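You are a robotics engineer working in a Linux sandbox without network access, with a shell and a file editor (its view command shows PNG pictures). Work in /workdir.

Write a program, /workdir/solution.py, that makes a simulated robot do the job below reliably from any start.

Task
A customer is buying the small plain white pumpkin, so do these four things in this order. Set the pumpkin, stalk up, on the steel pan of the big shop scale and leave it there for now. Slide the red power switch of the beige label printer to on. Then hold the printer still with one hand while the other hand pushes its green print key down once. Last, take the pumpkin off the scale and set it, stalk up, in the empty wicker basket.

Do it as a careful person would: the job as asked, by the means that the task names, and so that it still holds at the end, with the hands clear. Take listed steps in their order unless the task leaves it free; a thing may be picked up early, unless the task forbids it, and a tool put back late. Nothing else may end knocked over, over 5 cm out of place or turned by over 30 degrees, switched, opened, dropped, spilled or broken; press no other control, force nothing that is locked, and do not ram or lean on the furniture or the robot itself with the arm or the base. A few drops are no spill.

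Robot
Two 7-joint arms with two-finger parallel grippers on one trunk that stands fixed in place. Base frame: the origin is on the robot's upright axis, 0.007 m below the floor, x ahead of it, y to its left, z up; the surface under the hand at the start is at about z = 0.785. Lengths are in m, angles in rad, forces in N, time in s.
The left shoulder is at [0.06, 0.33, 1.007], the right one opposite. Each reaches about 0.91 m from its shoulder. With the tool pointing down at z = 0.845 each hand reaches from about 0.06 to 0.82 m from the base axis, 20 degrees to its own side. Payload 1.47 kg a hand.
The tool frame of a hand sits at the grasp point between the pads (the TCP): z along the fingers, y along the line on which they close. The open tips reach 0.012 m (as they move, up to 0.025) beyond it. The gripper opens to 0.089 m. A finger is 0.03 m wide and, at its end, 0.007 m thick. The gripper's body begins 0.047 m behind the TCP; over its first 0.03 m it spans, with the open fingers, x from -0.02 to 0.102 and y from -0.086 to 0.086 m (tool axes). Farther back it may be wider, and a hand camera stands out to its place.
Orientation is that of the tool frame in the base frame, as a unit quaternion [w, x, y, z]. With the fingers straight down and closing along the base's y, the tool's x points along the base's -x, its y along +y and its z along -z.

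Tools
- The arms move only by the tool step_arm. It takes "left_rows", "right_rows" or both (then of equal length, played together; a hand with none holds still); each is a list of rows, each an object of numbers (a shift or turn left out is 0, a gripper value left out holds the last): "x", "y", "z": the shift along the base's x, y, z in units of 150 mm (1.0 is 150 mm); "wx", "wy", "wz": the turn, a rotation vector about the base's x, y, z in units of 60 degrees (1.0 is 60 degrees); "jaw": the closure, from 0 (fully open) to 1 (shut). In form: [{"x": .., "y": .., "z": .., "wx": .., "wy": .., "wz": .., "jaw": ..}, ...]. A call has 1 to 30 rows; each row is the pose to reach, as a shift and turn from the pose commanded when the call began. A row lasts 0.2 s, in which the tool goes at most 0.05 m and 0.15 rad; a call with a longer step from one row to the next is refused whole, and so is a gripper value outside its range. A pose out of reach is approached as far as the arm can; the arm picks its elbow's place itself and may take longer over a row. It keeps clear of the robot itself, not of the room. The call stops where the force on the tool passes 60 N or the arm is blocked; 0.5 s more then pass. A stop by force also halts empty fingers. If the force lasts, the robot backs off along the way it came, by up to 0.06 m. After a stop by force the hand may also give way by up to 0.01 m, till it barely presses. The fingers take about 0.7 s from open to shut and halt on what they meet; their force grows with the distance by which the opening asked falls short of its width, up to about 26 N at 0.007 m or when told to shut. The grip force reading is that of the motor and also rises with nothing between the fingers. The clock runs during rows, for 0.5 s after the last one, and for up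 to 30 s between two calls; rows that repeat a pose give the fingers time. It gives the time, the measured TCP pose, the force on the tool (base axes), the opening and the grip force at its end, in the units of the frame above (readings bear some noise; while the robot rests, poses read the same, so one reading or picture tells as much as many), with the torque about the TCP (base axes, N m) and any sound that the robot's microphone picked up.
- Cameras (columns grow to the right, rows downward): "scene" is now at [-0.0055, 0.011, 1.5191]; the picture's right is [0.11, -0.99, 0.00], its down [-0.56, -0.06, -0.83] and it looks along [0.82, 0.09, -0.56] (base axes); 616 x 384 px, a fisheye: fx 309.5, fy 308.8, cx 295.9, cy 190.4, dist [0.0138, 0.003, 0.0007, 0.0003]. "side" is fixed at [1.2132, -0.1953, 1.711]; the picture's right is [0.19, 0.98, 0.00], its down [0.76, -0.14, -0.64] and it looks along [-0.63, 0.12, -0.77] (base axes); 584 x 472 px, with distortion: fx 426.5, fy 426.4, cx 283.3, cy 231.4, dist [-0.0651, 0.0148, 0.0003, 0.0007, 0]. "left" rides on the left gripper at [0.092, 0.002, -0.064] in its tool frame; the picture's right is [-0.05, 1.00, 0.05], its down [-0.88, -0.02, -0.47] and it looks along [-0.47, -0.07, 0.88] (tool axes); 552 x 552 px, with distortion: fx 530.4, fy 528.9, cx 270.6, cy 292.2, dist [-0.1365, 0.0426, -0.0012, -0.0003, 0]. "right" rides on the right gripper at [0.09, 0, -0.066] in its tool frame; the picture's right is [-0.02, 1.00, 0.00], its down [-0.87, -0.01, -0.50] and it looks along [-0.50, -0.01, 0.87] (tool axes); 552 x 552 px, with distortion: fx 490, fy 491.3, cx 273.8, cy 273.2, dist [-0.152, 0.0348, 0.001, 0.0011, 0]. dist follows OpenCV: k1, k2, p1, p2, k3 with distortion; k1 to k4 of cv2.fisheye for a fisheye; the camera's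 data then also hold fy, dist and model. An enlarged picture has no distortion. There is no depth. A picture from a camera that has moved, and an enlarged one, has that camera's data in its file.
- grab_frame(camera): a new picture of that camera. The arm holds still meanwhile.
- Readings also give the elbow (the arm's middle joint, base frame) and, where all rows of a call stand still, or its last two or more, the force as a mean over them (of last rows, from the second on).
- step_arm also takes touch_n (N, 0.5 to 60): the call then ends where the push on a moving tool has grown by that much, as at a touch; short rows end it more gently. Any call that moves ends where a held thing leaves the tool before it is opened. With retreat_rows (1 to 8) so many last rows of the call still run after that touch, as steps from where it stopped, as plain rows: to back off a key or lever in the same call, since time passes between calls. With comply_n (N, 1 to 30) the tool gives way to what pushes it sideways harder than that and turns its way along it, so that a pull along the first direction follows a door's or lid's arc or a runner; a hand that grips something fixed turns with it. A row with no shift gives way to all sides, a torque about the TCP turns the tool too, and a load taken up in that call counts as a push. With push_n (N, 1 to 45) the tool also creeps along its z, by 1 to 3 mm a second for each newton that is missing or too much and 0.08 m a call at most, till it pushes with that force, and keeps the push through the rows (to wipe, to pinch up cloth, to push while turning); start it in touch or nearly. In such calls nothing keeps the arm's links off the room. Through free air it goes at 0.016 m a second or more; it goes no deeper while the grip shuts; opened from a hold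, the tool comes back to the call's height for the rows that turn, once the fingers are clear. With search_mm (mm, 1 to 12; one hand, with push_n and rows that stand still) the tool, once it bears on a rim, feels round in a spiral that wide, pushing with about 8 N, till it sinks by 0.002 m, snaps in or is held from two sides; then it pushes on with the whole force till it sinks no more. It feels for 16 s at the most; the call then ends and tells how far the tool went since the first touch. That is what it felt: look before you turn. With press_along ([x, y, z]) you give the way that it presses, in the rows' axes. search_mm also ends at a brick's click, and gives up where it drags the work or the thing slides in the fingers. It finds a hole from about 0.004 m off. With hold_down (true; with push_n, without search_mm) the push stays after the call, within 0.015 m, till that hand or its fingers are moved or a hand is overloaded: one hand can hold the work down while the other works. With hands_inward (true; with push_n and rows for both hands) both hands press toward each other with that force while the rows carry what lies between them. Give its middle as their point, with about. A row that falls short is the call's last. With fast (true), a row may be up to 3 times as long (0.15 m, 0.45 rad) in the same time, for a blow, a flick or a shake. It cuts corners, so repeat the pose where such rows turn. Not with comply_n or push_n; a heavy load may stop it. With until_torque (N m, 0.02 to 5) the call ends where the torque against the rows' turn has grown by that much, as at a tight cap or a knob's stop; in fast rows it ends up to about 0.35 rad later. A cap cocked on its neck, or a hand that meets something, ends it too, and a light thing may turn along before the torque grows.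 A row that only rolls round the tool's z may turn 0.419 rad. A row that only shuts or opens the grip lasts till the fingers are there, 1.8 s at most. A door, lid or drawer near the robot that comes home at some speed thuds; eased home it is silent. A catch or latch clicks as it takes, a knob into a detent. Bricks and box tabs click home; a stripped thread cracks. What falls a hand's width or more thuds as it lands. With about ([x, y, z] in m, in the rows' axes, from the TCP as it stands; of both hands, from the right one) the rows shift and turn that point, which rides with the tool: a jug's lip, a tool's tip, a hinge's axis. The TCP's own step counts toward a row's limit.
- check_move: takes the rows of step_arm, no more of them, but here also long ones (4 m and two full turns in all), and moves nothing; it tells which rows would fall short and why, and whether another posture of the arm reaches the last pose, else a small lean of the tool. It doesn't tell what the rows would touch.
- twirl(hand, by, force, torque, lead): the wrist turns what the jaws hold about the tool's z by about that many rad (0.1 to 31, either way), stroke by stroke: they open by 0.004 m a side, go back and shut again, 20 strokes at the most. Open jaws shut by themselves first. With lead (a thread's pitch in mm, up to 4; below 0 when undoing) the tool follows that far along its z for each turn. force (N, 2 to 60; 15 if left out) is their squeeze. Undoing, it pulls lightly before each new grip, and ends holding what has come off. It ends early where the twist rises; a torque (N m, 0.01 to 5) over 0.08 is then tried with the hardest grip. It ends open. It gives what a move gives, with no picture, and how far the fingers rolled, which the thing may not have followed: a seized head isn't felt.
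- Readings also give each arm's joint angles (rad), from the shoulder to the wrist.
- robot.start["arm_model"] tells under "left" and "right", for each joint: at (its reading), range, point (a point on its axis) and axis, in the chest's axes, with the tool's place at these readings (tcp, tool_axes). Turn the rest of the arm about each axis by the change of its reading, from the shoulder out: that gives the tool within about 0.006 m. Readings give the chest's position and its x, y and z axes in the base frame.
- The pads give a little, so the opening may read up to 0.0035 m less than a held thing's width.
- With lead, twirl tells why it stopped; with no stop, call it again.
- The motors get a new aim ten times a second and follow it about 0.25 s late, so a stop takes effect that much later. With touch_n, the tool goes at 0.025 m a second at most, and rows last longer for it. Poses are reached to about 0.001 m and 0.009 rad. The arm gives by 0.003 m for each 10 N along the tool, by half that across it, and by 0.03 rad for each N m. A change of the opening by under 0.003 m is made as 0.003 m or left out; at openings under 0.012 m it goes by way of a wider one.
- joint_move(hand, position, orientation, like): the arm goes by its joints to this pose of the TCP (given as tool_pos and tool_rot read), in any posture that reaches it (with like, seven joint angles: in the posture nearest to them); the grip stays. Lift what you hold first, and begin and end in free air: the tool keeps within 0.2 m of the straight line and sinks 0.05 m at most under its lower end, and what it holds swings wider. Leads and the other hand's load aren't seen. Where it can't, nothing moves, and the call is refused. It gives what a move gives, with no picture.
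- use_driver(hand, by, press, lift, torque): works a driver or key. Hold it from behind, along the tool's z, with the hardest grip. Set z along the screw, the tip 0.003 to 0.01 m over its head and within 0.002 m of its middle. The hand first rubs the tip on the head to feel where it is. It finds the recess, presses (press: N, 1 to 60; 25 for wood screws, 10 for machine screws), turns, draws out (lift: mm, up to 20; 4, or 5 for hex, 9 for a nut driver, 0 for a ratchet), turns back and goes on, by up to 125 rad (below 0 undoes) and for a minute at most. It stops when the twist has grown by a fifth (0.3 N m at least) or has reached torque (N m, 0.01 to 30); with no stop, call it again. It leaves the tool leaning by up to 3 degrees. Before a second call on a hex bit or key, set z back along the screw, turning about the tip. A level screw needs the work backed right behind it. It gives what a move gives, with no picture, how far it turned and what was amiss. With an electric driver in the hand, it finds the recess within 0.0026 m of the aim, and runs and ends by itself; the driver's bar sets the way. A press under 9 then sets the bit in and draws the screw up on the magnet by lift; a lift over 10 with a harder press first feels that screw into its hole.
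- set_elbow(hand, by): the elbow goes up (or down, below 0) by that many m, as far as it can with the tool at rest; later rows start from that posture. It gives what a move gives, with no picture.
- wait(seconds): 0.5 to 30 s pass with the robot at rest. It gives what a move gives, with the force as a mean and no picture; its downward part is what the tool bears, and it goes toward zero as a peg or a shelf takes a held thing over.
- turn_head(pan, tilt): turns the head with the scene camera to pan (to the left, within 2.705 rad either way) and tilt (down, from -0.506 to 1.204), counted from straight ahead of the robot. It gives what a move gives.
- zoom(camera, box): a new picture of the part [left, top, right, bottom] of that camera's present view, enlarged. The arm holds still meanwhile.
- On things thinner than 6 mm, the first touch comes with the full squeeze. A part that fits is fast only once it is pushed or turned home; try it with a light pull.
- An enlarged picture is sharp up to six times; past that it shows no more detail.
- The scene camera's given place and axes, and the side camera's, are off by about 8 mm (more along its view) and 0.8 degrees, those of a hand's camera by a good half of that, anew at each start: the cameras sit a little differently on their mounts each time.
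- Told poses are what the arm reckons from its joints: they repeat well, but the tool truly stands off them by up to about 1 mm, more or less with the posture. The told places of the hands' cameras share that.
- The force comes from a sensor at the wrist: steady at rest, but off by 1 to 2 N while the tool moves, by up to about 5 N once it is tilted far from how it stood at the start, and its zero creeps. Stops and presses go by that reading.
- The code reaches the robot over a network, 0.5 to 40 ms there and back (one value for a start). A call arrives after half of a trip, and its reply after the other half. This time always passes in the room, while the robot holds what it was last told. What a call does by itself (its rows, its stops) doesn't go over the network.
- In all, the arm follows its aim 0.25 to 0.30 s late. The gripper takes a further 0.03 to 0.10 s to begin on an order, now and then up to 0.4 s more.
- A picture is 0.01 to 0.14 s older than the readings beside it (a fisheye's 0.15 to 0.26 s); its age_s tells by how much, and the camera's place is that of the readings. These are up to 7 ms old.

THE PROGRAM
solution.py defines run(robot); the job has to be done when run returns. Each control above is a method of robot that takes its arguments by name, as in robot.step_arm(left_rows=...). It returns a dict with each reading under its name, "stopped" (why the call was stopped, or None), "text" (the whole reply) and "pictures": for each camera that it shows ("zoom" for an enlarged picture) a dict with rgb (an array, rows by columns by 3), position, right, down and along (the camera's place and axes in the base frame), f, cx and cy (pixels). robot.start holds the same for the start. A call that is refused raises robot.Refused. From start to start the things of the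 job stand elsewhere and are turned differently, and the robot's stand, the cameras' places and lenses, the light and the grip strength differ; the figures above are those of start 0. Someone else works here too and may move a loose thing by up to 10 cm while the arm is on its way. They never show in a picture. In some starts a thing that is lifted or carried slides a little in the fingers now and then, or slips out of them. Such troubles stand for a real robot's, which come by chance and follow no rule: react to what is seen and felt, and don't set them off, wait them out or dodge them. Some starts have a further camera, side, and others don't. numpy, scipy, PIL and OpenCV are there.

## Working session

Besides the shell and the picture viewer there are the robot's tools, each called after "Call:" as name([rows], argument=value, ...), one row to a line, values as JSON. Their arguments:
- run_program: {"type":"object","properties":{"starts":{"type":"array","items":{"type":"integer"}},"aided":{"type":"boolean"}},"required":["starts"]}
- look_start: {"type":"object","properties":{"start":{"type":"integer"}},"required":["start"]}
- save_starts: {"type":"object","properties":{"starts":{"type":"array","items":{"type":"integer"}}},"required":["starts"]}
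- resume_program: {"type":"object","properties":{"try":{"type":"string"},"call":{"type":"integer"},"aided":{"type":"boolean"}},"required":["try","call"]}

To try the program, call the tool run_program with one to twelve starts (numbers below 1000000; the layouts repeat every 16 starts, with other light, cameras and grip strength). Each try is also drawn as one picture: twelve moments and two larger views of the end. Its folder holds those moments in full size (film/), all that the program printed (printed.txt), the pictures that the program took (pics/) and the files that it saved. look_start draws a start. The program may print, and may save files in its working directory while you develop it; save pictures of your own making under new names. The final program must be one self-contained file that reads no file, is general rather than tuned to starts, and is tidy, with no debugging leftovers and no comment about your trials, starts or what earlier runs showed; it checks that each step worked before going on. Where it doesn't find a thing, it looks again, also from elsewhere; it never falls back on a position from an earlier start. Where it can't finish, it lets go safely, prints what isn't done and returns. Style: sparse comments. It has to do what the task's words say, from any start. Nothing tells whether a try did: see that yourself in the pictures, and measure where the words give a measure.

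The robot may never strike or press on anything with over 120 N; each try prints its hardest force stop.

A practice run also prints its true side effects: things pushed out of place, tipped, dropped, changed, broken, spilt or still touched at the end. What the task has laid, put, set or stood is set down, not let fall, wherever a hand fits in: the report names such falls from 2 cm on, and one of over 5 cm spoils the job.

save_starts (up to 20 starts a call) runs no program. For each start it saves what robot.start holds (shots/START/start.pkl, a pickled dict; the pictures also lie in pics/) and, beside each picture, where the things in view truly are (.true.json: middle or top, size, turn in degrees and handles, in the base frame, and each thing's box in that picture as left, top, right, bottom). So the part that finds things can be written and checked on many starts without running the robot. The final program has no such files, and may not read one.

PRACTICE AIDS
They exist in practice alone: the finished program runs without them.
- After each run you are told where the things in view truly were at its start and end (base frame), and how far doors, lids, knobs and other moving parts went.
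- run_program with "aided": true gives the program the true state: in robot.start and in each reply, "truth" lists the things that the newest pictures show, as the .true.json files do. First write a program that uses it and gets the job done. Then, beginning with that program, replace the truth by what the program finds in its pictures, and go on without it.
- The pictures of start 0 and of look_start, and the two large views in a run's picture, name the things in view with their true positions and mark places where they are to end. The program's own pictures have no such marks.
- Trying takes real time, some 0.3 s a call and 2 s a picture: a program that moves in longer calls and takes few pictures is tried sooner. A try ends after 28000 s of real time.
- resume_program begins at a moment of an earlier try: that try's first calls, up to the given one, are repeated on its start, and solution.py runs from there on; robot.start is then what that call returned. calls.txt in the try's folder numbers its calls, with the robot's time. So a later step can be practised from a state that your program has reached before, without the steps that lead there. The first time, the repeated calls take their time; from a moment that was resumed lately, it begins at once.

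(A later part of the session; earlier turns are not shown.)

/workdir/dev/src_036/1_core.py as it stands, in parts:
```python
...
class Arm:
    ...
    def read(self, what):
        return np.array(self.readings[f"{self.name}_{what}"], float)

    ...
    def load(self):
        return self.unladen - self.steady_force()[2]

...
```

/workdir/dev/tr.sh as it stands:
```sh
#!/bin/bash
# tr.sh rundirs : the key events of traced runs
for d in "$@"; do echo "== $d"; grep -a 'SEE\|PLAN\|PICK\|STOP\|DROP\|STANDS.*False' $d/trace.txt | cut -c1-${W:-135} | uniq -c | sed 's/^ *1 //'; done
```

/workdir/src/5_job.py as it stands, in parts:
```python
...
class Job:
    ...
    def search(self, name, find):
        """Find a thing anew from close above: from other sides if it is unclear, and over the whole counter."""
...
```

Call:
run_program(starts=[853925,280998,357735,222904,268169,218506,878523,136652,322525,515374,601007,657033])

```text
start 853925: the program ran to its end; ended at 429 s after 260 calls; force stops 0; side effects: none; picture: runs/037_start853925/film.png
truly, at the start (base frame, m): white pumpkin middle [0.57, -0.173, 0.748], turned 150.0 degrees; shop scale pan top [0.845, -0.082, 0.817], turned -85.0 degrees; power switch of the label printer middle [0.403, -0.035, 0.798], slid to -0.0 (shut 0.0, open 0.015); label printer middle [0.351, -0.062, 0.754], turned 163.0 degrees; print key middle [0.336, -0.014, 0.797], slid to -0.0 (shut 0.0, open 0.004); basket top [0.338, 0.381, 0.727], turned -90.0 degrees; lid of the label printer middle [0.336, -0.109, 0.794], turned to -0.0 degrees (shut 0.0, open 105.0); rubber stamp middle [0.528, 0.29, 0.756], turned -61.0 degrees; ink pad middle [0.536, 0.152, 0.726], turned -85.0 degrees; wicker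 basket middle [0.338, 0.381, 0.775], turned -90.0 degrees; onion squash middle [0.592, -0.383, 0.78], turned 71.0 degrees; lid of the ink pad middle [0.603, 0.159, 0.721], turned to 180.0 degrees (shut 0.0, open 180.0); shop scale tare button middle [0.697, -0.152, 0.779], slid to -0.0 (shut 0.0, open 0.002); order card middle [0.577, 0.015, 0.719], turned -96.0 degrees; sponge middle [0.648, 0.349, 0.734]
truly, at the end (base frame, m): white pumpkin middle [0.335, 0.381, 0.756], turned 137.0 degrees; shop scale pan top [0.845, -0.082, 0.817], turned -85.0 degrees; power switch of the label printer middle [0.387, -0.03, 0.798], slid to 0.015 (shut 0.0, open 0.015); label printer middle [0.349, -0.062, 0.754], turned 163.0 degrees; print key middle [0.334, -0.014, 0.797], slid to -0.0 (shut 0.0, open 0.004); basket top [0.338, 0.381, 0.727], turned -90.0 degrees; lid middle [0.577, 0.689, 0.819], turned -78.0 degrees
truly, parts that move: power switch of the label printer slides from 0 (shut) to 15 (open) mm: -0 at the start, -0 to 15 on the way, 15 at the end; print key slides from 0 (shut) to 4 (open) mm: -0 at the start, -0 to 3.7 on the way, -0 at the end; lid of the label printer turns from 0 (shut) to 105 (open) degrees: -0 at the start, -0 to -0 on the way, -0 at the end; lid of the ink pad turns from 0 (shut) to 180 (open) degrees: 180 at the start, 180 to 180 on the way, 180 at the end; shop scale tare button slides from 0 (shut) to 2 (open) mm: -0 at the start, -0 to -0 on the way, -0 at the end
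Done.

start 280998: the program ran to its end; ended at 439 s after 274 calls; force stops 0; side effects: none; picture: runs/037_start280998/film.png
truly, at the start (base frame, m): white pumpkin middle [0.275, -0.325, 0.815], turned -92.0 degrees; shop scale pan top [0.87, -0.114, 0.891], turned -96.0 degrees; power switch of the label printer middle [0.401, 0.128, 0.869], slid to 0.0 (shut 0.0, open 0.016); label printer middle [0.426, 0.068, 0.821], turned -112.0 degrees; print key middle [0.373, 0.057, 0.868], slid to -0.0 (shut 0.0, open 0.004); basket top [0.417, 0.455, 0.791], turned -92.0 degrees; lid of the label printer middle [0.476, 0.049, 0.865], turned to -0.0 degrees (shut 0.0, open 105.0)
truly, at the end (base frame, m): white pumpkin middle [0.438, 0.42, 0.823], turned -151.0 degrees; shop scale pan top [0.87, -0.114, 0.891], turned -96.0 degrees; power switch of the label printer middle [0.392, 0.11, 0.869], slid to 0.0164 (shut 0.0, open 0.016); label printer middle [0.424, 0.066, 0.821], turned -111.0 degrees; print key middle [0.371, 0.054, 0.868], slid to -0.0 (shut 0.0, open 0.004); basket top [0.417, 0.455, 0.791], turned -92.0 degrees
truly, parts that move: power switch of the label printer slides from 0 (shut) to 16 (open) mm: 0 at the start, 0 to 16.4 on the way, 16.4 at the end; print key slides from 0 (shut) to 4 (open) mm: -0 at the start, -0 to 4.1 on the way, -0 at the end; lid of the label printer turns from 0 (shut) to 105 (open) degrees: -0 at the start, -0 to -0 on the way, -0 at the end; shop scale tare button slides from 0 (shut) to 2 (open) mm: -0 at the start, -0 to -0 on the way, -0 at the end; lid of the ink pad turns from 0 (shut) to 180 (open) degrees: 180 at the start, 180 to 180 on the way, 180 at the end
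Done.

start 357735: the program ran to its end; ended at 426 s after 258 calls; force stops 0; side effects: none; picture: runs/037_start357735/film.png
truly, at the start (base frame, m): white pumpkin middle [0.396, -0.332, 0.812], turned -131.0 degrees; shop scale pan top [0.827, 0.018, 0.887], turned -90.0 degrees; power switch of the label printer middle [0.298, -0.034, 0.866], slid to 0.0 (shut 0.0, open 0.016); label printer middle [0.322, -0.094, 0.818], turned -113.0 degrees; print key middle [0.268, -0.104, 0.865], slid to -0.0 (shut 0.0, open 0.004); basket top [0.332, 0.392, 0.788], turned -87.0 degrees; lid of the label printer middle [0.371, -0.115, 0.861], turned to -0.0 degrees (shut 0.0, open 105.0); flask cup middle [0.515, -0.466, 1.017], turned 174.0 degrees; order card middle [0.545, 0.15, 0.78], turned -101.0 degrees; wicker basket middle [0.332, 0.392, 0.841], turned -87.0 degrees
truly, at the end (base frame, m): white pumpkin middle [0.307, 0.39, 0.82], turned -29.0 degrees; shop scale pan top [0.827, 0.018, 0.887], turned -90.0 degrees; power switch of the label printer middle [0.292, -0.049, 0.866], slid to 0.0164 (shut 0.0, open 0.016); label printer middle [0.322, -0.094, 0.818], turned -113.0 degrees; print key middle [0.268, -0.104, 0.865], slid to -0.0 (shut 0.0, open 0.004); basket top [0.332, 0.392, 0.788], turned -87.0 degrees; flask cup middle [0.515, -0.466, 1.017], turned 174.0 degrees; lid middle [0.287, -0.528, 0.888], turned -80.0 degrees; seed tub middle [0.287, -0.528, 0.834], turned -80.0 degrees; vacuum flask middle [0.515, -0.466, 0.909], turned 174.0 degrees
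truly, parts that move: power switch of the label printer slides from 0 (shut) to 16 (open) mm: 0 at the start, 0 to 16.4 on the way, 16.4 at the end; print key slides from 0 (shut) to 4 (open) mm: -0 at the start, -0 to 4.1 on the way, -0 at the end; lid of the label printer turns from 0 (shut) to 105 (open) degrees: -0 at the start, -0 to -0 on the way, -0 at the end; shop scale tare button slides from 0 (shut) to 2 (open) mm: -0 at the start, -0 to -0 on the way, -0 at the end; lid of the ink pad turns from 0 (shut) to 180 (open) degrees: 180 at the start, 180 to 180 on the way, 180 at the end
Done.

start 222904: the program ran to its end; ended at 439 s after 268 calls; force stops 0; side effects: none; picture: runs/037_start222904/film.png
truly, at the start (base frame, m): white pumpkin middle [0.325, -0.16, 0.755], turned -4.0 degrees; shop scale pan top [0.825, -0.07, 0.825], turned -84.0 degrees; power switch of the label printer middle [0.363, -0.006, 0.805], slid to 0.0 (shut 0.0, open 0.015); label printer middle [0.319, 0.035, 0.761], turned 91.0 degrees; print key middle [0.361, 0.065, 0.804], slid to -0.0 (shut 0.0, open 0.004); basket top [0.329, 0.312, 0.733], turned 96.0 degrees; lid of the label printer middle [0.269, 0.034, 0.801], turned to -0.0 degrees (shut 0.0, open 105.0); wicker basket middle [0.329, 0.312, 0.782], turned 96.0 degrees; onion squash middle [0.517, -0.369, 0.787], turned -41.0 degrees; rubber stamp middle [0.521, 0.267, 0.762], turned -26.0 degrees
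truly, at the end (base frame, m): white pumpkin middle [0.331, 0.314, 0.763], turned -33.0 degrees; shop scale pan top [0.825, -0.07, 0.825], turned -84.0 degrees; power switch of the label printer middle [0.363, 0.011, 0.805], slid to 0.0152 (shut 0.0, open 0.015); label printer middle [0.319, 0.037, 0.761], turned 92.0 degrees; print key middle [0.361, 0.067, 0.804], slid to -0.0 (shut 0.0, open 0.004); basket top [0.329, 0.312, 0.733], turned 96.0 degrees; lid middle [0.58, 0.715, 0.826], turned -82.0 degrees
truly, parts that move: power switch of the label printer slides from 0 (shut) to 15 (open) mm: 0 at the start, 0 to 15.2 on the way, 15.2 at the end; print key slides from 0 (shut) to 4 (open) mm: -0 at the start, -0 to 3.8 on the way, -0 at the end; lid of the label printer turns from 0 (shut) to 105 (open) degrees: -0 at the start, -0 to -0 on the way, -0 at the end; shop scale tare button slides from 0 (shut) to 2 (open) mm: -0 at the start, -0 to -0 on the way, -0 at the end; lid of the ink pad turns from 0 (shut) to 180 (open) degrees: 180 at the start, 180 to 180 on the way, 180 at the end
Done.

start 268169: the program ran to its end; ended at 455 s after 273 calls; force stops 0; side effects: none; picture: runs/037_start268169/film.png
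truly, at the start (base frame, m): white pumpkin middle [0.408, -0.143, 0.84], turned -166.0 degrees; shop scale pan top [0.834, -0.017, 0.918], turned -93.0 degrees; power switch of the label printer middle [0.269, 0.068, 0.896], slid to 0.0 (shut 0.0, open 0.017); label printer middle [0.284, 0.133, 0.846], turned 32.0 degrees; print key middle [0.336, 0.11, 0.895], slid to -0.0 (shut 0.0, open 0.004); basket top [0.37, 0.529, 0.815], turned -93.0 degrees; lid of the label printer middle [0.255, 0.18, 0.891], turned to -0.0 degrees (shut 0.0, open 105.0)
truly, at the end (base frame, m): white pumpkin middle [0.338, 0.499, 0.848], turned 103.0 degrees; shop scale pan top [0.834, -0.017, 0.918], turned -93.0 degrees; power switch of the label printer middle [0.29, 0.078, 0.896], slid to 0.0169 (shut 0.0, open 0.017); label printer middle [0.289, 0.134, 0.846], turned 34.0 degrees; print key middle [0.342, 0.113, 0.895], slid to -0.0 (shut 0.0, open 0.004); basket top [0.37, 0.529, 0.815], turned -93.0 degrees; wicker basket middle [0.37, 0.529, 0.87], turned -93.0 degrees
truly, parts that move: power switch of the label printer slides from 0 (shut) to 17 (open) mm: 0 at the start, 0 to 16.9 on the way, 16.9 at the end; print key slides from 0 (shut) to 4 (open) mm: -0 at the start, -0 to 4.2 on the way, -0 at the end; lid of the label printer turns from 0 (shut) to 105 (open) degrees: -0 at the start, -0 to -0 on the way, -0 at the end; shop scale tare button slides from 0 (shut) to 2 (open) mm: -0 at the start, -0 to -0 on the way, -0 at the end; lid of the ink pad turns from 0 (shut) to 180 (open) degrees: 180 at the start, 180 to 180 on the way, 180 at the end
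Done.

start 218506: the program ran to its end; ended at 567 s after 321 calls; force stops 0; side effects: none; picture: runs/037_start218506/film.png
truly, at the start (base frame, m): white pumpkin middle [0.485, -0.306, 0.728], turned -55.0 degrees; shop scale pan top [0.831, -0.132, 0.796], turned -86.0 degrees; power switch of the label printer middle [0.359, -0.1, 0.777], slid to 0.0 (shut 0.0, open 0.015); label printer middle [0.41, -0.129, 0.733], turned -75.0 degrees; print key middle [0.377, -0.167, 0.776], slid to -0.0 (shut 0.0, open 0.004); basket top [0.369, 0.297, 0.706], turned -86.0 degrees; lid of the label printer middle [0.457, -0.117, 0.773], turned to -0.0 degrees (shut 0.0, open 105.0); wicker basket middle [0.369, 0.297, 0.754], turned -86.0 degrees; ink pad middle [0.562, 0.097, 0.705], turned -119.0 degrees; rubber stamp middle [0.53, 0.267, 0.735], turned -71.0 degrees; order card middle [0.568, -0.029, 0.699], turned -97.0 degrees; lid of the ink pad middle [0.621, 0.065, 0.7], turned to 180.0 degrees (shut 0.0, open 180.0)
truly, at the end (base frame, m): white pumpkin middle [0.365, 0.295, 0.735], turned 169.0 degrees; shop scale pan top [0.831, -0.132, 0.796], turned -86.0 degrees; power switch of the label printer middle [0.363, -0.116, 0.777], slid to 0.0149 (shut 0.0, open 0.015); label printer middle [0.41, -0.131, 0.734], turned -74.0 degrees; print key middle [0.378, -0.169, 0.776], slid to -0.0 (shut 0.0, open 0.004); basket top [0.369, 0.297, 0.706], turned -86.0 degrees; onion squash middle [0.39, 0.616, 0.759], turned 114.0 degrees; lid middle [0.561, 0.625, 0.797], turned -52.0 degrees
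truly, parts that move: power switch of the label printer slides from 0 (shut) to 15 (open) mm: 0 at the start, 0 to 14.9 on the way, 14.9 at the end; print key slides from 0 (shut) to 4 (open) mm: -0 at the start, -0 to 3.7 on the way, -0 at the end; lid of the label printer turns from 0 (shut) to 105 (open) degrees: -0 at the start, -0 to -0 on the way, -0 at the end; lid of the ink pad turns from 0 (shut) to 180 (open) degrees: 180 at the start, 180 to 180 on the way, 180 at the end; shop scale tare button slides from 0 (shut) to 2 (open) mm: -0 at the start, -0 to -0 on the way, -0 at the end
Done.

start 878523: the program ran to its end; ended at 408 s after 257 calls; force stops 0; side effects: none; picture: runs/037_start878523/film.png
truly, at the start (base frame, m): white pumpkin middle [0.316, -0.252, 0.776], turned 125.0 degrees; shop scale pan top [0.825, -0.246, 0.848], turned -97.0 degrees; power switch of the label printer middle [0.363, 0.05, 0.828], slid to -0.0 (shut 0.0, open 0.016); label printer middle [0.412, 0.012, 0.782], turned -82.0 degrees; print key middle [0.373, -0.023, 0.827], slid to -0.0 (shut 0.0, open 0.004); basket top [0.434, 0.288, 0.753], turned -97.0 degrees; lid of the label printer middle [0.462, 0.02, 0.823], turned to -0.0 degrees (shut 0.0, open 105.0); wicker basket middle [0.434, 0.288, 0.804], turned -97.0 degrees; rubber stamp middle [0.587, 0.176, 0.784], turned -65.0 degrees
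truly, at the end (base frame, m): white pumpkin middle [0.433, 0.286, 0.784], turned 156.0 degrees; shop scale pan top [0.825, -0.246, 0.848], turned -97.0 degrees; power switch of the label printer middle [0.364, 0.03, 0.828], slid to 0.0156 (shut 0.0, open 0.016); label printer middle [0.411, 0.009, 0.782], turned -80.0 degrees; print key middle [0.373, -0.027, 0.827], slid to -0.0 (shut 0.0, open 0.004); basket top [0.434, 0.288, 0.753], turned -97.0 degrees; acorn squash middle [0.409, 0.621, 0.794], turned -52.0 degrees; funnel middle [0.437, -0.497, 0.806], turned -83.0 degrees
truly, parts that move: power switch of the label printer slides from 0 (shut) to 16 (open) mm: -0 at the start, -0 to 15.6 on the way, 15.6 at the end; print key slides from 0 (shut) to 4 (open) mm: -0 at the start, -0 to 3.9 on the way, -0 at the end; lid of the label printer turns from 0 (shut) to 105 (open) degrees: -0 at the start, -0 to -0 on the way, -0 at the end; shop scale tare button slides from 0 (shut) to 2 (open) mm: -0 at the start, -0 to -0 on the way, -0 at the end; lid of the ink pad turns from 0 (shut) to 180 (open) degrees: 180 at the start, 180 to 180 on the way, 180 at the end
Done.

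start 136652: the program ran to its end; ended at 471 s after 288 calls; force stops 0; side effects: none; picture: runs/037_start136652/film.png
truly, at the start (base frame, m): white pumpkin middle [0.497, -0.185, 0.74], turned -99.0 degrees; shop scale pan top [0.833, -0.112, 0.809], turned -84.0 degrees; power switch of the label printer middle [0.298, 0.005, 0.79], slid to 0.0 (shut 0.0, open 0.015); label printer middle [0.355, -0.01, 0.746], turned -60.0 degrees; print key middle [0.333, -0.056, 0.789], slid to -0.0 (shut 0.0, open 0.004); basket top [0.349, 0.305, 0.718], turned -84.0 degrees; lid of the label printer middle [0.398, 0.014, 0.785], turned to -0.0 degrees (shut 0.0, open 105.0); wicker basket middle [0.349, 0.305, 0.767], turned -84.0 degrees
truly, at the end (base frame, m): white pumpkin middle [0.351, 0.306, 0.747], turned -40.0 degrees; shop scale pan top [0.833, -0.112, 0.809], turned -84.0 degrees; power switch of the label printer middle [0.306, -0.013, 0.79], slid to 0.015 (shut 0.0, open 0.015); label printer middle [0.356, -0.015, 0.746], turned -60.0 degrees; print key middle [0.334, -0.061, 0.789], slid to -0.0 (shut 0.0, open 0.004); basket top [0.349, 0.305, 0.718], turned -84.0 degrees; lid middle [0.585, 0.648, 0.81], turned -140.0 degrees
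truly, parts that move: power switch of the label printer slides from 0 (shut) to 15 (open) mm: 0 at the start, 0 to 15.1 on the way, 15 at the end; print key slides from 0 (shut) to 4 (open) mm: -0 at the start, -0 to 3.8 on the way, -0 at the end; lid of the label printer turns from 0 (shut) to 105 (open) degrees: -0 at the start, -0 to -0 on the way, -0 at the end; shop scale tare button slides from 0 (shut) to 2 (open) mm: -0 at the start, -0 to -0 on the way, -0 at the end; lid of the ink pad turns from 0 (shut) to 180 (open) degrees: 180 at the start, 180 to 180 on the way, 180 at the end
Done.

start 322525: the program ran to its end; ended at 450 s after 275 calls; force stops 0; side effects: none; picture: runs/037_start322525/film.png
truly, at the start (base frame, m): white pumpkin middle [0.35, -0.344, 0.744], turned 169.0 degrees; shop scale pan top [0.81, -0.154, 0.813], turned -86.0 degrees; power switch of the label printer middle [0.369, -0.124, 0.794], slid to -0.0 (shut 0.0, open 0.015); label printer middle [0.317, -0.094, 0.75], turned 105.0 degrees; print key middle [0.35, -0.056, 0.793], slid to -0.0 (shut 0.0, open 0.004); basket top [0.347, 0.282, 0.722], turned -86.0 degrees; lid of the label printer middle [0.27, -0.107, 0.79], turned to -0.0 degrees (shut 0.0, open 105.0)
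truly, at the end (base frame, m): white pumpkin middle [0.346, 0.283, 0.752], turned -99.0 degrees; shop scale pan top [0.81, -0.154, 0.813], turned -86.0 degrees; power switch of the label printer middle [0.364, -0.108, 0.794], slid to 0.015 (shut 0.0, open 0.015); label printer middle [0.317, -0.093, 0.75], turned 106.0 degrees; print key middle [0.349, -0.055, 0.793], slid to -0.0 (shut 0.0, open 0.004); basket top [0.347, 0.282, 0.722], turned -86.0 degrees; lid middle [0.508, -0.528, 0.814], turned -136.0 degrees; seed tub middle [0.508, -0.528, 0.765], turned -136.0 degrees
truly, parts that move: power switch of the label printer slides from 0 (shut) to 15 (open) mm: -0 at the start, -0 to 15 on the way, 15 at the end; print key slides from 0 (shut) to 4 (open) mm: -0 at the start, -0 to 3.7 on the way, -0 at the end; lid of the label printer turns from 0 (shut) to 105 (open) degrees: -0 at the start, -0 to -0 on the way, -0 at the end; shop scale tare button slides from 0 (shut) to 2 (open) mm: -0 at the start, -0 to -0 on the way, -0 at the end; lid of the ink pad turns from 0 (shut) to 180 (open) degrees: 180 at the start, 180 to 180 on the way, 180 at the end
Done.

start 515374: the program ran to its end; ended at 470 s after 276 calls; force stops 0; side effects: none; picture: runs/037_start515374/film.png
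truly, at the start (base frame, m): white pumpkin middle [0.507, -0.325, 0.822], turned 84.0 degrees; shop scale pan top [0.797, -0.26, 0.898], turned -95.0 degrees; power switch of the label printer middle [0.339, -0.156, 0.876], slid to 0.0 (shut 0.0, open 0.017); label printer middle [0.275, -0.143, 0.828], turned 123.0 degrees; print key middle [0.296, -0.092, 0.875], slid to -0.0 (shut 0.0, open 0.004); basket top [0.359, 0.291, 0.797], turned -95.0 degrees; lid of the label printer middle [0.229, -0.173, 0.872], turned to -0.0 degrees (shut 0.0, open 105.0); flask cup middle [0.514, -0.513, 1.029], turned 91.0 degrees
truly, at the end (base frame, m): white pumpkin middle [0.381, 0.285, 0.83], turned -145.0 degrees; shop scale pan top [0.797, -0.26, 0.898], turned -95.0 degrees; power switch of the label printer middle [0.329, -0.142, 0.876], slid to 0.0166 (shut 0.0, open 0.017); label printer middle [0.274, -0.142, 0.828], turned 123.0 degrees; print key middle [0.296, -0.091, 0.875], slid to -0.0 (shut 0.0, open 0.004); basket top [0.359, 0.291, 0.797], turned -95.0 degrees; flask cup middle [0.514, -0.513, 1.029], turned 91.0 degrees; vacuum flask middle [0.514, -0.513, 0.92], turned 91.0 degrees; onion squash middle [0.316, -0.504, 0.857], turned -107.0 degrees
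truly, parts that move: power switch of the label printer slides from 0 (shut) to 17 (open) mm: 0 at the start, 0 to 16.6 on the way, 16.6 at the end; print key slides from 0 (shut) to 4 (open) mm: -0 at the start, -0 to 4.1 on the way, -0 at the end; lid of the label printer turns from 0 (shut) to 105 (open) degrees: -0 at the start, -0 to -0 on the way, -0 at the end; shop scale tare button slides from 0 (shut) to 2 (open) mm: -0 at the start, -0 to -0 on the way, -0 at the end; lid of the ink pad turns from 0 (shut) to 180 (open) degrees: 180 at the start, 180 to 180 on the way, 180 at the end
Done.

start 601007: the program ran to its end; ended at 442 s after 265 calls; force stops 0; side effects: none; picture: runs/037_start601007/film.png
truly, at the start (base frame, m): white pumpkin middle [0.349, -0.254, 0.824], turned 23.0 degrees; shop scale pan top [0.819, -0.215, 0.9], turned -92.0 degrees; power switch of the label printer middle [0.439, 0.026, 0.878], slid to 0.0 (shut 0.0, open 0.017); label printer middle [0.401, -0.027, 0.83], turned -171.0 degrees; print key middle [0.363, 0.014, 0.877], slid to -0.0 (shut 0.0, open 0.004); basket top [0.355, 0.313, 0.799], turned -92.0 degrees; lid of the label printer middle [0.409, -0.08, 0.874], turned to -0.0 degrees (shut 0.0, open 105.0); wicker basket middle [0.355, 0.313, 0.853], turned -92.0 degrees; flask cup middle [0.556, -0.56, 1.031], turned -104.0 degrees; rubber stamp middle [0.528, 0.209, 0.832], turned -60.0 degrees
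truly, at the end (base frame, m): white pumpkin middle [0.379, 0.311, 0.832], turned -141.0 degrees; shop scale pan top [0.819, -0.215, 0.9], turned -92.0 degrees; power switch of the label printer middle [0.421, 0.024, 0.878], slid to 0.0166 (shut 0.0, open 0.017); label printer middle [0.399, -0.026, 0.83], turned -170.0 degrees; print key middle [0.361, 0.014, 0.877], slid to -0.0 (shut 0.0, open 0.004); basket top [0.355, 0.313, 0.799], turned -92.0 degrees; flask cup middle [0.556, -0.56, 1.031], turned -104.0 degrees; vacuum flask middle [0.556, -0.56, 0.922], turned -104.0 degrees; lid middle [0.59, 0.653, 0.901], turned -94.0 degrees
truly, parts that move: power switch of the label printer slides from 0 (shut) to 17 (open) mm: 0 at the start, 0 to 16.6 on the way, 16.6 at the end; print key slides from 0 (shut) to 4 (open) mm: -0 at the start, -0 to 4.1 on the way, -0 at the end; lid of the label printer turns from 0 (shut) to 105 (open) degrees: -0 at the start, -0 to -0 on the way, -0 at the end; shop scale tare button slides from 0 (shut) to 2 (open) mm: -0 at the start, -0 to -0 on the way, -0 at the end; lid of the ink pad turns from 0 (shut) to 180 (open) degrees: 180 at the start, 180 to 180 on the way, 180 at the end
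Done.

start 657033: the program ran to its end; ended at 506 s after 301 calls; force stops 0; side effects: none; picture: runs/037_start657033/film.png
truly, at the start (base frame, m): white pumpkin middle [0.409, -0.144, 0.84], turned -167.0 degrees; shop scale pan top [0.834, -0.017, 0.918], turned -93.0 degrees; power switch of the label printer middle [0.269, 0.068, 0.896], slid to 0.0 (shut 0.0, open 0.017); label printer middle [0.284, 0.133, 0.846], turned 32.0 degrees; print key middle [0.336, 0.11, 0.895], slid to -0.0 (shut 0.0, open 0.004); basket top [0.37, 0.53, 0.815], turned -93.0 degrees; lid of the label printer middle [0.255, 0.18, 0.891], turned to -0.0 degrees (shut 0.0, open 105.0); order card middle [0.551, 0.135, 0.807], turned -104.0 degrees; rubber stamp middle [0.544, 0.421, 0.848], turned -61.0 degrees; wicker basket middle [0.37, 0.53, 0.87], turned -93.0 degrees
truly, at the end (base frame, m): white pumpkin middle [0.337, 0.499, 0.848], turned 102.0 degrees; shop scale pan top [0.834, -0.017, 0.918], turned -93.0 degrees; power switch of the label printer middle [0.289, 0.079, 0.896], slid to 0.0169 (shut 0.0, open 0.017); label printer middle [0.288, 0.135, 0.846], turned 34.0 degrees; print key middle [0.341, 0.113, 0.895], slid to -0.0 (shut 0.0, open 0.004); basket top [0.37, 0.53, 0.815], turned -93.0 degrees; wicker basket middle [0.37, 0.53, 0.87], turned -93.0 degrees
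truly, parts that move: power switch of the label printer slides from 0 (shut) to 17 (open) mm: 0 at the start, 0 to 16.9 on the way, 16.9 at the end; print key slides from 0 (shut) to 4 (open) mm: -0 at the start, -0 to 4.2 on the way, -0 at the end; lid of the label printer turns from 0 (shut) to 105 (open) degrees: -0 at the start, -0 to -0 on the way, -0 at the end; shop scale tare button slides from 0 (shut) to 2 (open) mm: -0 at the start, -0 to -0 on the way, -0 at the end; lid of the ink pad turns from 0 (shut) to 180 (open) degrees: 180 at the start, 180 to 180 on the way, 180 at the end
Done.
```

```bash
cd /workdir && cp -r src dev/src_037; for d in runs/037_*; do echo "== $d $(cat $d/mem.txt)"; grep -a 'PICK False\|STOP\|DROP\|STANDS.*False\|None\|SLIDE\|thud' $d/trace.txt | cut -c1-170; grep -a -c 'click' $d/trace.txt; done
```

```text
== runs/037_start136652 peak MB 296 cpu 40
1
== runs/037_start218506 peak MB 300 cpu 77
 399.4 r carry<bring_pumpkin 22  p [0.6518 0.0132 0.8644] F [-0.1  0.1  0.4] w 0.0 oF [ 0.  1. -0.] j3 0.6  STOP stopped in row 16 (right hand): the held thing left the t
SEE pumpkin None
SEE pumpkin None
SEE pumpkin None
SEE pumpkin None
SEE pumpkin None
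SEE pumpkin None
1
== runs/037_start222904 peak MB 299 cpu 41
1
== runs/037_start268169 peak MB 296 cpu 35
1
== runs/037_start280998 peak MB 299 cpu 38
1
== runs/037_start322525 peak MB 296 cpu 43
1
== runs/037_start357735 peak MB 297 cpu 37
1
== runs/037_start515374 peak MB 296 cpu 34
1
== runs/037_start601007 peak MB 298 cpu 37
1
== runs/037_start657033 peak MB 298 cpu 37
1
== runs/037_start853925 peak MB 298 cpu 38
1
== runs/037_start878523 peak MB 297 cpu 40
1
```

```bash
cd /workdir; W=150 dev/tr.sh runs/037_start218506 | tail -18; cat dev/show.py; awk '$1>385 && $1<420' runs/037_start218506/trace.txt | grep -a '^ *[0-9]' | cut -c1-140
```

```text
== runs/037_start218506
SEE pumpkin [ 0.4812 -0.3068  0.6997] t0 yaw -55 size 0.927 fit 1.00
PLAN right lean 10 tilt 20 grasp [ 0.4854 -0.3042  0.7241] side -1 to [ 0.7961 -0.1335  0.8199] endtilt 20 top 0.866
PICK True lean 10 tilt 20 side -1 size 0.927 w/s 0.0863 off(tool) [  4.9  -1.7 -11.5] grip 28.0
SEE pumpkin [ 0.7884 -0.1325  0.7964] t0 yaw -85 size 0.927 fit 0.92
SEE printer [ 0.4088 -0.1296  0.6997] yaw -74.7 size 0.924 fit 1.77 switch -0.031249999999999487
SEE printer [ 0.4092 -0.131   0.6997] yaw -74.2 size 0.924 fit 1.77 switch 0.9687500000000012
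SEE printer [ 0.4092 -0.1311  0.6997] yaw -74.2 size 0.924 fit 1.78 switch 0.9843750000000013
SEE pumpkin [ 0.7885 -0.1324  0.7967] t0 yaw -85 size 0.927 fit 0.96
PLAN right lean 10 tilt 20 grasp [ 0.7934 -0.1323  0.8211] side -1 to [0.3677 0.3028 0.7323] endtilt 20 top 0.880
PICK True lean 10 tilt 20 side -1 size 0.927 w/s 0.0863 off(tool) [  4.1  -2.3 -12.9] grip 26.9
 399.4 r carry<bring_pumpkin 22  p [0.6518 0.0132 0.8644] F [-0.1  0.1  0.4] w 0.0 oF [ 0.  1. -0.] j3 0.6  STOP stopped in row 16 (right hand): the h
      6 SEE pumpkin None
SEE pumpkin [0.4101 0.0309 0.6997] t0 yaw 2 size 0.927 fit 0.98
SEE pumpkin [0.4099 0.0306 0.6997] t0 yaw 2 size 0.927 fit 0.99
PLAN left lean -10 tilt 20 grasp [0.411  0.0306 0.7241] side 1 to [0.3655 0.2984 0.7323] endtilt 20 top 0.875
PICK True lean -10 tilt 20 side 1 size 0.927 w/s 0.0863 off(tool) [  4.7  -3.  -13.9] grip 27.8
SEE pumpkin [0.3656 0.2977 0.7081] t0 yaw 168 size 0.927 fit 0.85
"show.py cols size pattern rundirs... : montage of logged looks whose tag matches"
import sys,pickle,re,cv2,numpy as np
cols,size,pat=int(sys.argv[1]),int(sys.argv[2]),sys.argv[3]; ims=[]
for d in sys.argv[4:]:
    for i,(n,p,r) in enumerate(pickle.load(open(d+'/log.pkl','rb'))['looks']):
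        lab='%s #%d %s %s'%(d.rstrip('/').split('start')[-1],i,n[0],r['tag'])
        if re.search(pat,lab):
            im=cv2.resize(np.uint8(p['rgb'])[...,::-1],(size,size),interpolation=cv2.INTER_AREA); cv2.putText(im,lab,(3,14),0,.45,(0,0,255)); ims.append(im)
ims+=[ims[0]*0]*(-len(ims)%cols)
cv2.imwrite('/workdir/dev/m.png',np.vstack([np.hstack(ims[i:i+cols]) for i in range(0,len(ims),cols)]))
 389.0 r pick<bring_pumpkin 20 {'touch_n': 6} p [ 0.7935 -0.1323  0.8209] F [0.2 0.3 1.8] w 0.0887 oF [ 0.  1. -0.] j3 0.4  TOUCH
 390.8 r jaw<pick 2  p [ 0.7936 -0.1326  0.8236] F [-0.8  0.   4.5] w 0.08 oF [ 0.  1. -0.] j3 0.4  
 391.9 r pick<bring_pumpkin 3  p [ 0.7933 -0.1319  0.8337] F [-0.1 -0.1 -2.2] w 0.08 oF [ 0.  1. -0.] j3 0.4  
 393.3 r steady_force<load 4  p [ 0.7933 -0.1324  0.8348] F [-0.2 -0.2 -2.1] w 0.08 oF [ 0.  1. -0.] j3 0.4  
 394.7 r carry<bring_pumpkin 4  p [ 0.7935 -0.1323  0.8562] F [-0.1 -0.3 -2.1] w 0.08 oF [ 0.  1. -0.] j3 0.4  
 395.5 r carry<bring_pumpkin 1  p [ 0.7935 -0.1322  0.8564] F [ 0.  -0.2 -2.1] w 0.08 oF [ 0.  1. -0.] j3 0.4  
 399.4 r carry<bring_pumpkin 22  p [0.6518 0.0132 0.8644] F [-0.1  0.1  0.4] w 0.0 oF [ 0.  1. -0.] j3 0.6  STOP stopped in row 16 (right ha
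 400.8 r steady_force<tare 4  p [0.6516 0.0133 0.8643] F [ 0.1 -0.1  0.2] w 0.0 oF [ 0.  1. -0.] j3 0.6  
 402.3 r jaw<carry 2  p [0.6516 0.0134 0.8644] F [0.1 0.  0.2] w 0.0887 oF [ 0.  1. -0.] j3 0.6  
 403.7 r steady_force<tare 4  p [0.6516 0.0134 0.8644] F [0.1 0.  0.3] w 0.0887 oF [ 0.  1. -0.] j3 0.6  
 404.7 r jaw<release 2  p [0.6516 0.0134 0.8644] F [ 0.  -0.2  0.3] w 0.0887 oF [ 0.  1. -0.] j3 0.6  
 405.8 r release<carry 3  p [0.6516 0.0118 0.8723] F [-0.2 -0.3  0.1] w 0.0887 oF [ 0.  1. -0.] j3 0.6  
 407.2 r steady_force<load 4  p [0.6515 0.0119 0.8722] F [-0.2 -0.3  0.1] w 0.0887 oF [ 0.  1. -0.] j3 0.6  
 408.4 r release<carry 3  p [0.652  0.0102 0.8798] F [ 0.  -0.1  0. ] w 0.0887 oF [ 0.  1. -0.] j3 0.6  
 409.8 r steady_force<load 4  p [0.6521 0.0102 0.88  ] F [ 0.1  0.1 -0.1] w 0.0887 oF [ 0.  1. -0.] j3 0.6  
 412.5 r release<carry 11  p [ 0.6333 -0.0079  0.9503] F [-0.3 -0.3 -0.1] w 0.0887 oF [ 0.  1. -0.] j3 0.7  
 414.4 r follow_route<travel 6  p [ 0.6175 -0.0049  0.8681] F [-0.2 -0.2 -0.1] w 0.0887 oF [ 0.  1. -0.] j3 0.4  
 415.1 r follow_route<travel 1  p [ 0.6186 -0.0053  0.8695] F [-0.1  0.1 -0.1] w 0.0887 oF [ 0.  1. -0.] j3 0.4  
```

```bash
cd /workdir && python3 dev/show.py 5 260 '#(2[6-9]|3[0-9])' runs/037_start218506
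```

```text
(no output)
```

View /workdir/dev/m.png

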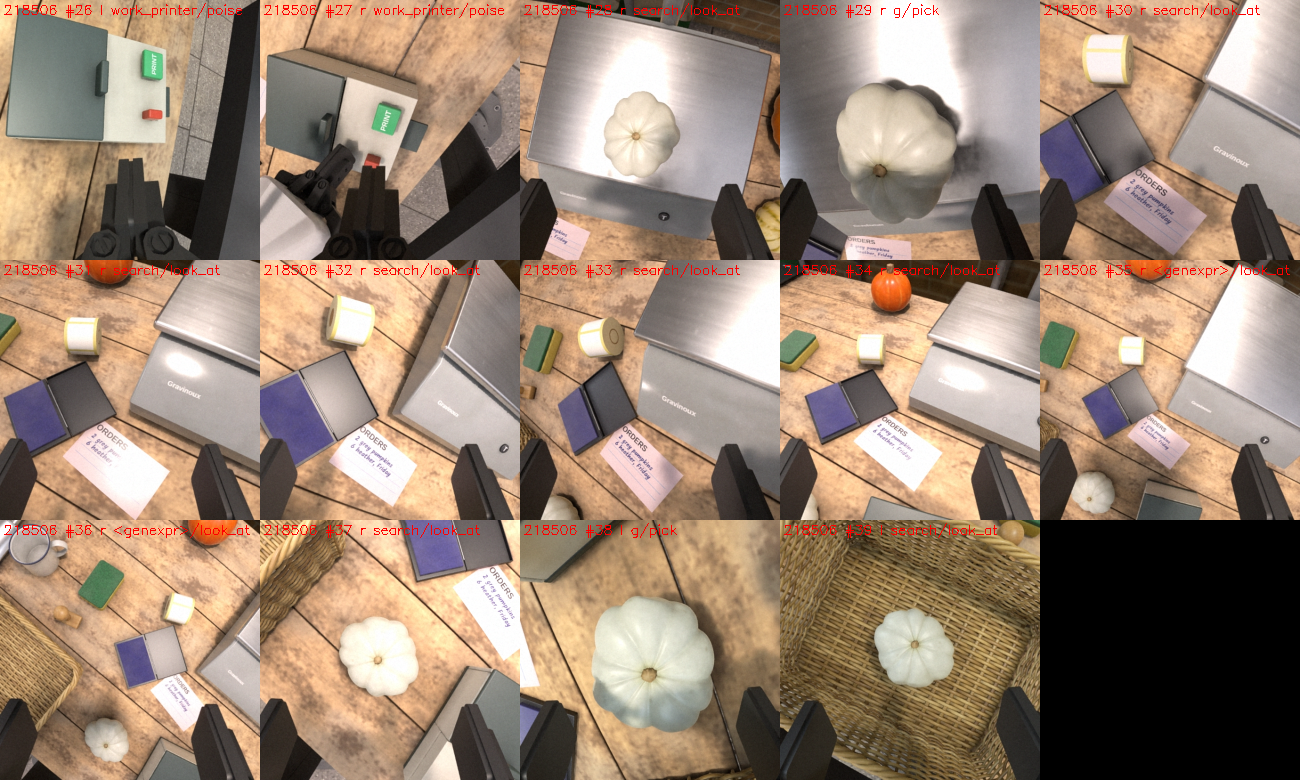

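```bash
cd /workdir && cat > dev/hold.py <<'E'
import pickle,glob,re,sys,numpy as np
from scipy.spatial.transform import Rotation as R
for d in sorted(sum([glob.glob(p) for p in sys.argv[1:]],[]),key=lambda d:int(d.split('start')[-1])%16):
    L=pickle.load(open(d+'/log.pkl','rb'))
    P=[(n,r) for n,p,r in L['looks'] if r['tag'].endswith('poise')][-2:]
    out=[]
    for n,r in P:
        rot=R.from_quat(np.roll(r[n+'_tool_rot'],-1)).as_matrix()
        out.append('%s tilt %2.0f yslope %3.0f'%(n[0],np.degrees(np.arccos(-rot[2,2])),np.degrees(np.arcsin(rot[2,1]))))
    T=open(d+'/trace.txt',errors='ignore').read().split('\n')
    i=[k for k,l in enumerate(T) if 'click' in l][0]
    ph=[l for l in T[i:i+6] if 'push_home' in l]
    print(int(d.split('start')[-1])%16,d[5:],*out,'|',' ; '.join(re.search(r'F (\[.*?\]).*oF (\[.*?\])',l).expand(r'\1 \2') for l in (ph[0],ph[-1])),len(ph))
E
python3 dev/hold.py 'runs/03[67]_*'
```

```text
0 036_start120416 r tilt 31 yslope  22 l tilt 20 yslope  20 | [ 1.7 -0.1  1.5] [-0. -1. 13.] ; [-1.8  1.6  8.1] [ 0. -1. 13.] 3
1 036_start345681 r tilt 32 yslope  22 l tilt 20 yslope  20 | [ 0.2 -0.6  2.6] [-1. -0. 12.] ; [-2.5  0.2  8.8] [-1. -0. 12.] 3
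2 036_start901234 l tilt 43 yslope  29 r tilt  9 yslope  -0 | [-0.1  0.1  0.8] [-1.  1. 14.] ; [-3.9  0.   8.4] [-1.  1. 13.] 3
3 036_start456787 l tilt 43 yslope  29 r tilt  9 yslope  -0 | [-0.1  0.4  1. ] [-0.  0. 12.] ; [-2.7 -4.  12.2] [ 0.  0. 12.] 3
4 036_start678900 l tilt 32 yslope  22 r tilt 20 yslope  20 | [ 0.3 -0.5  0.7] [-0.  1. 13.] ; [-2.9 -3.4  9. ] [ 0.  1. 12.] 3
5 036_start37 r tilt 20 yslope -20 l tilt 32 yslope -22 | [0.3 0.  1.9] [-1.  0. 12.] ; [-3.8  5.   9.9] [-1.  0. 12.] 3
5 037_start853925 r tilt 20 yslope -20 l tilt 31 yslope -22 | [0.  0.4 2.3] [-1. -0. 13.] ; [-3.1  2.9 11.2] [-0.  0. 12.] 4
6 037_start280998 l tilt 32 yslope  22 r tilt 20 yslope  20 | [0.2 1.  2.3] [-2.  0. 14.] ; [-3.6 -1.2  9.6] [-1.  0. 14.] 4
7 037_start357735 l tilt 43 yslope  28 r tilt  8 yslope   8 | [ 0.3 -1.5  2.8] [ 0.  0. 12.] ; [-0.3 -0.5  7.8] [ 0.  0. 12.] 3
8 037_start222904 r tilt 43 yslope   0 l tilt 31 yslope  21 | [0.1 0.3 0.7] [-2. -3. 14.] ; [-1.  -0.1  6.1] [-2. -3. 14.] 3
9 037_start268169 r tilt 43 yslope  -0 l tilt 32 yslope  22 | [0.  0.8 3.1] [ 0.  1. 13.] ; [-3.3  2.6 12.4] [ 0.  0. 13.] 4
9 037_start657033 r tilt 43 yslope   0 l tilt 31 yslope  22 | [0.1 1.6 3.9] [-1.  1. 12.] ; [-0.6  5.  13.3] [-1.  1. 12.] 4
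10 037_start218506 l tilt 43 yslope  29 r tilt  9 yslope  -6 | [0.2 0.3 2.6] [-1.  0. 13.] ; [-5.7 -2.7 12.8] [-1.  0. 12.] 3
11 037_start878523 l tilt 31 yslope  22 r tilt 20 yslope -14 | [1.2 0.5 2. ] [-1.  1. 13.] ; [-4.7 -3.4 12.1] [-1.  1. 12.] 3
12 037_start136652 l tilt 31 yslope  22 r tilt 20 yslope -20 | [ 0.4 -0.4  1.3] [-1.  2. 14.] ; [-1.  -2.9  9.6] [-1.  1. 13.] 3
13 036_start815261 r tilt 20 yslope   0 l tilt 32 yslope  22 | [-0.9  0.4  0.8] [-1.  1. 12.] ; [-2.5  3.3 10.4] [-1.  1. 12.] 4
13 037_start322525 r tilt 20 yslope   0 l tilt 32 yslope  22 | [ 0.1 -0.3  2.5] [-2. -0. 14.] ; [-0.4  0.1  8.3] [-1. -0. 13.] 3
14 037_start515374 r tilt  9 yslope  -0 l tilt 31 yslope  22 | [0.3 0.5 2.7] [ 1. -2. 12.] ; [-2.9  3.9 10.1] [ 1. -2. 12.] 4
14 036_start262750 r tilt  9 yslope  -0 l tilt 32 yslope  22 | [ 0.9 -0.3  1.4] [-2.  0. 14.] ; [-2.8  0.2  9.6] [-2.  0. 14.] 4
15 037_start601007 r tilt 20 yslope -20 l tilt 20 yslope  20 | [ 0.1 -0.3  1.9] [-2. -0. 13.] ; [-1.5 -0.8  7.4] [-1. -0. 13.] 3
```

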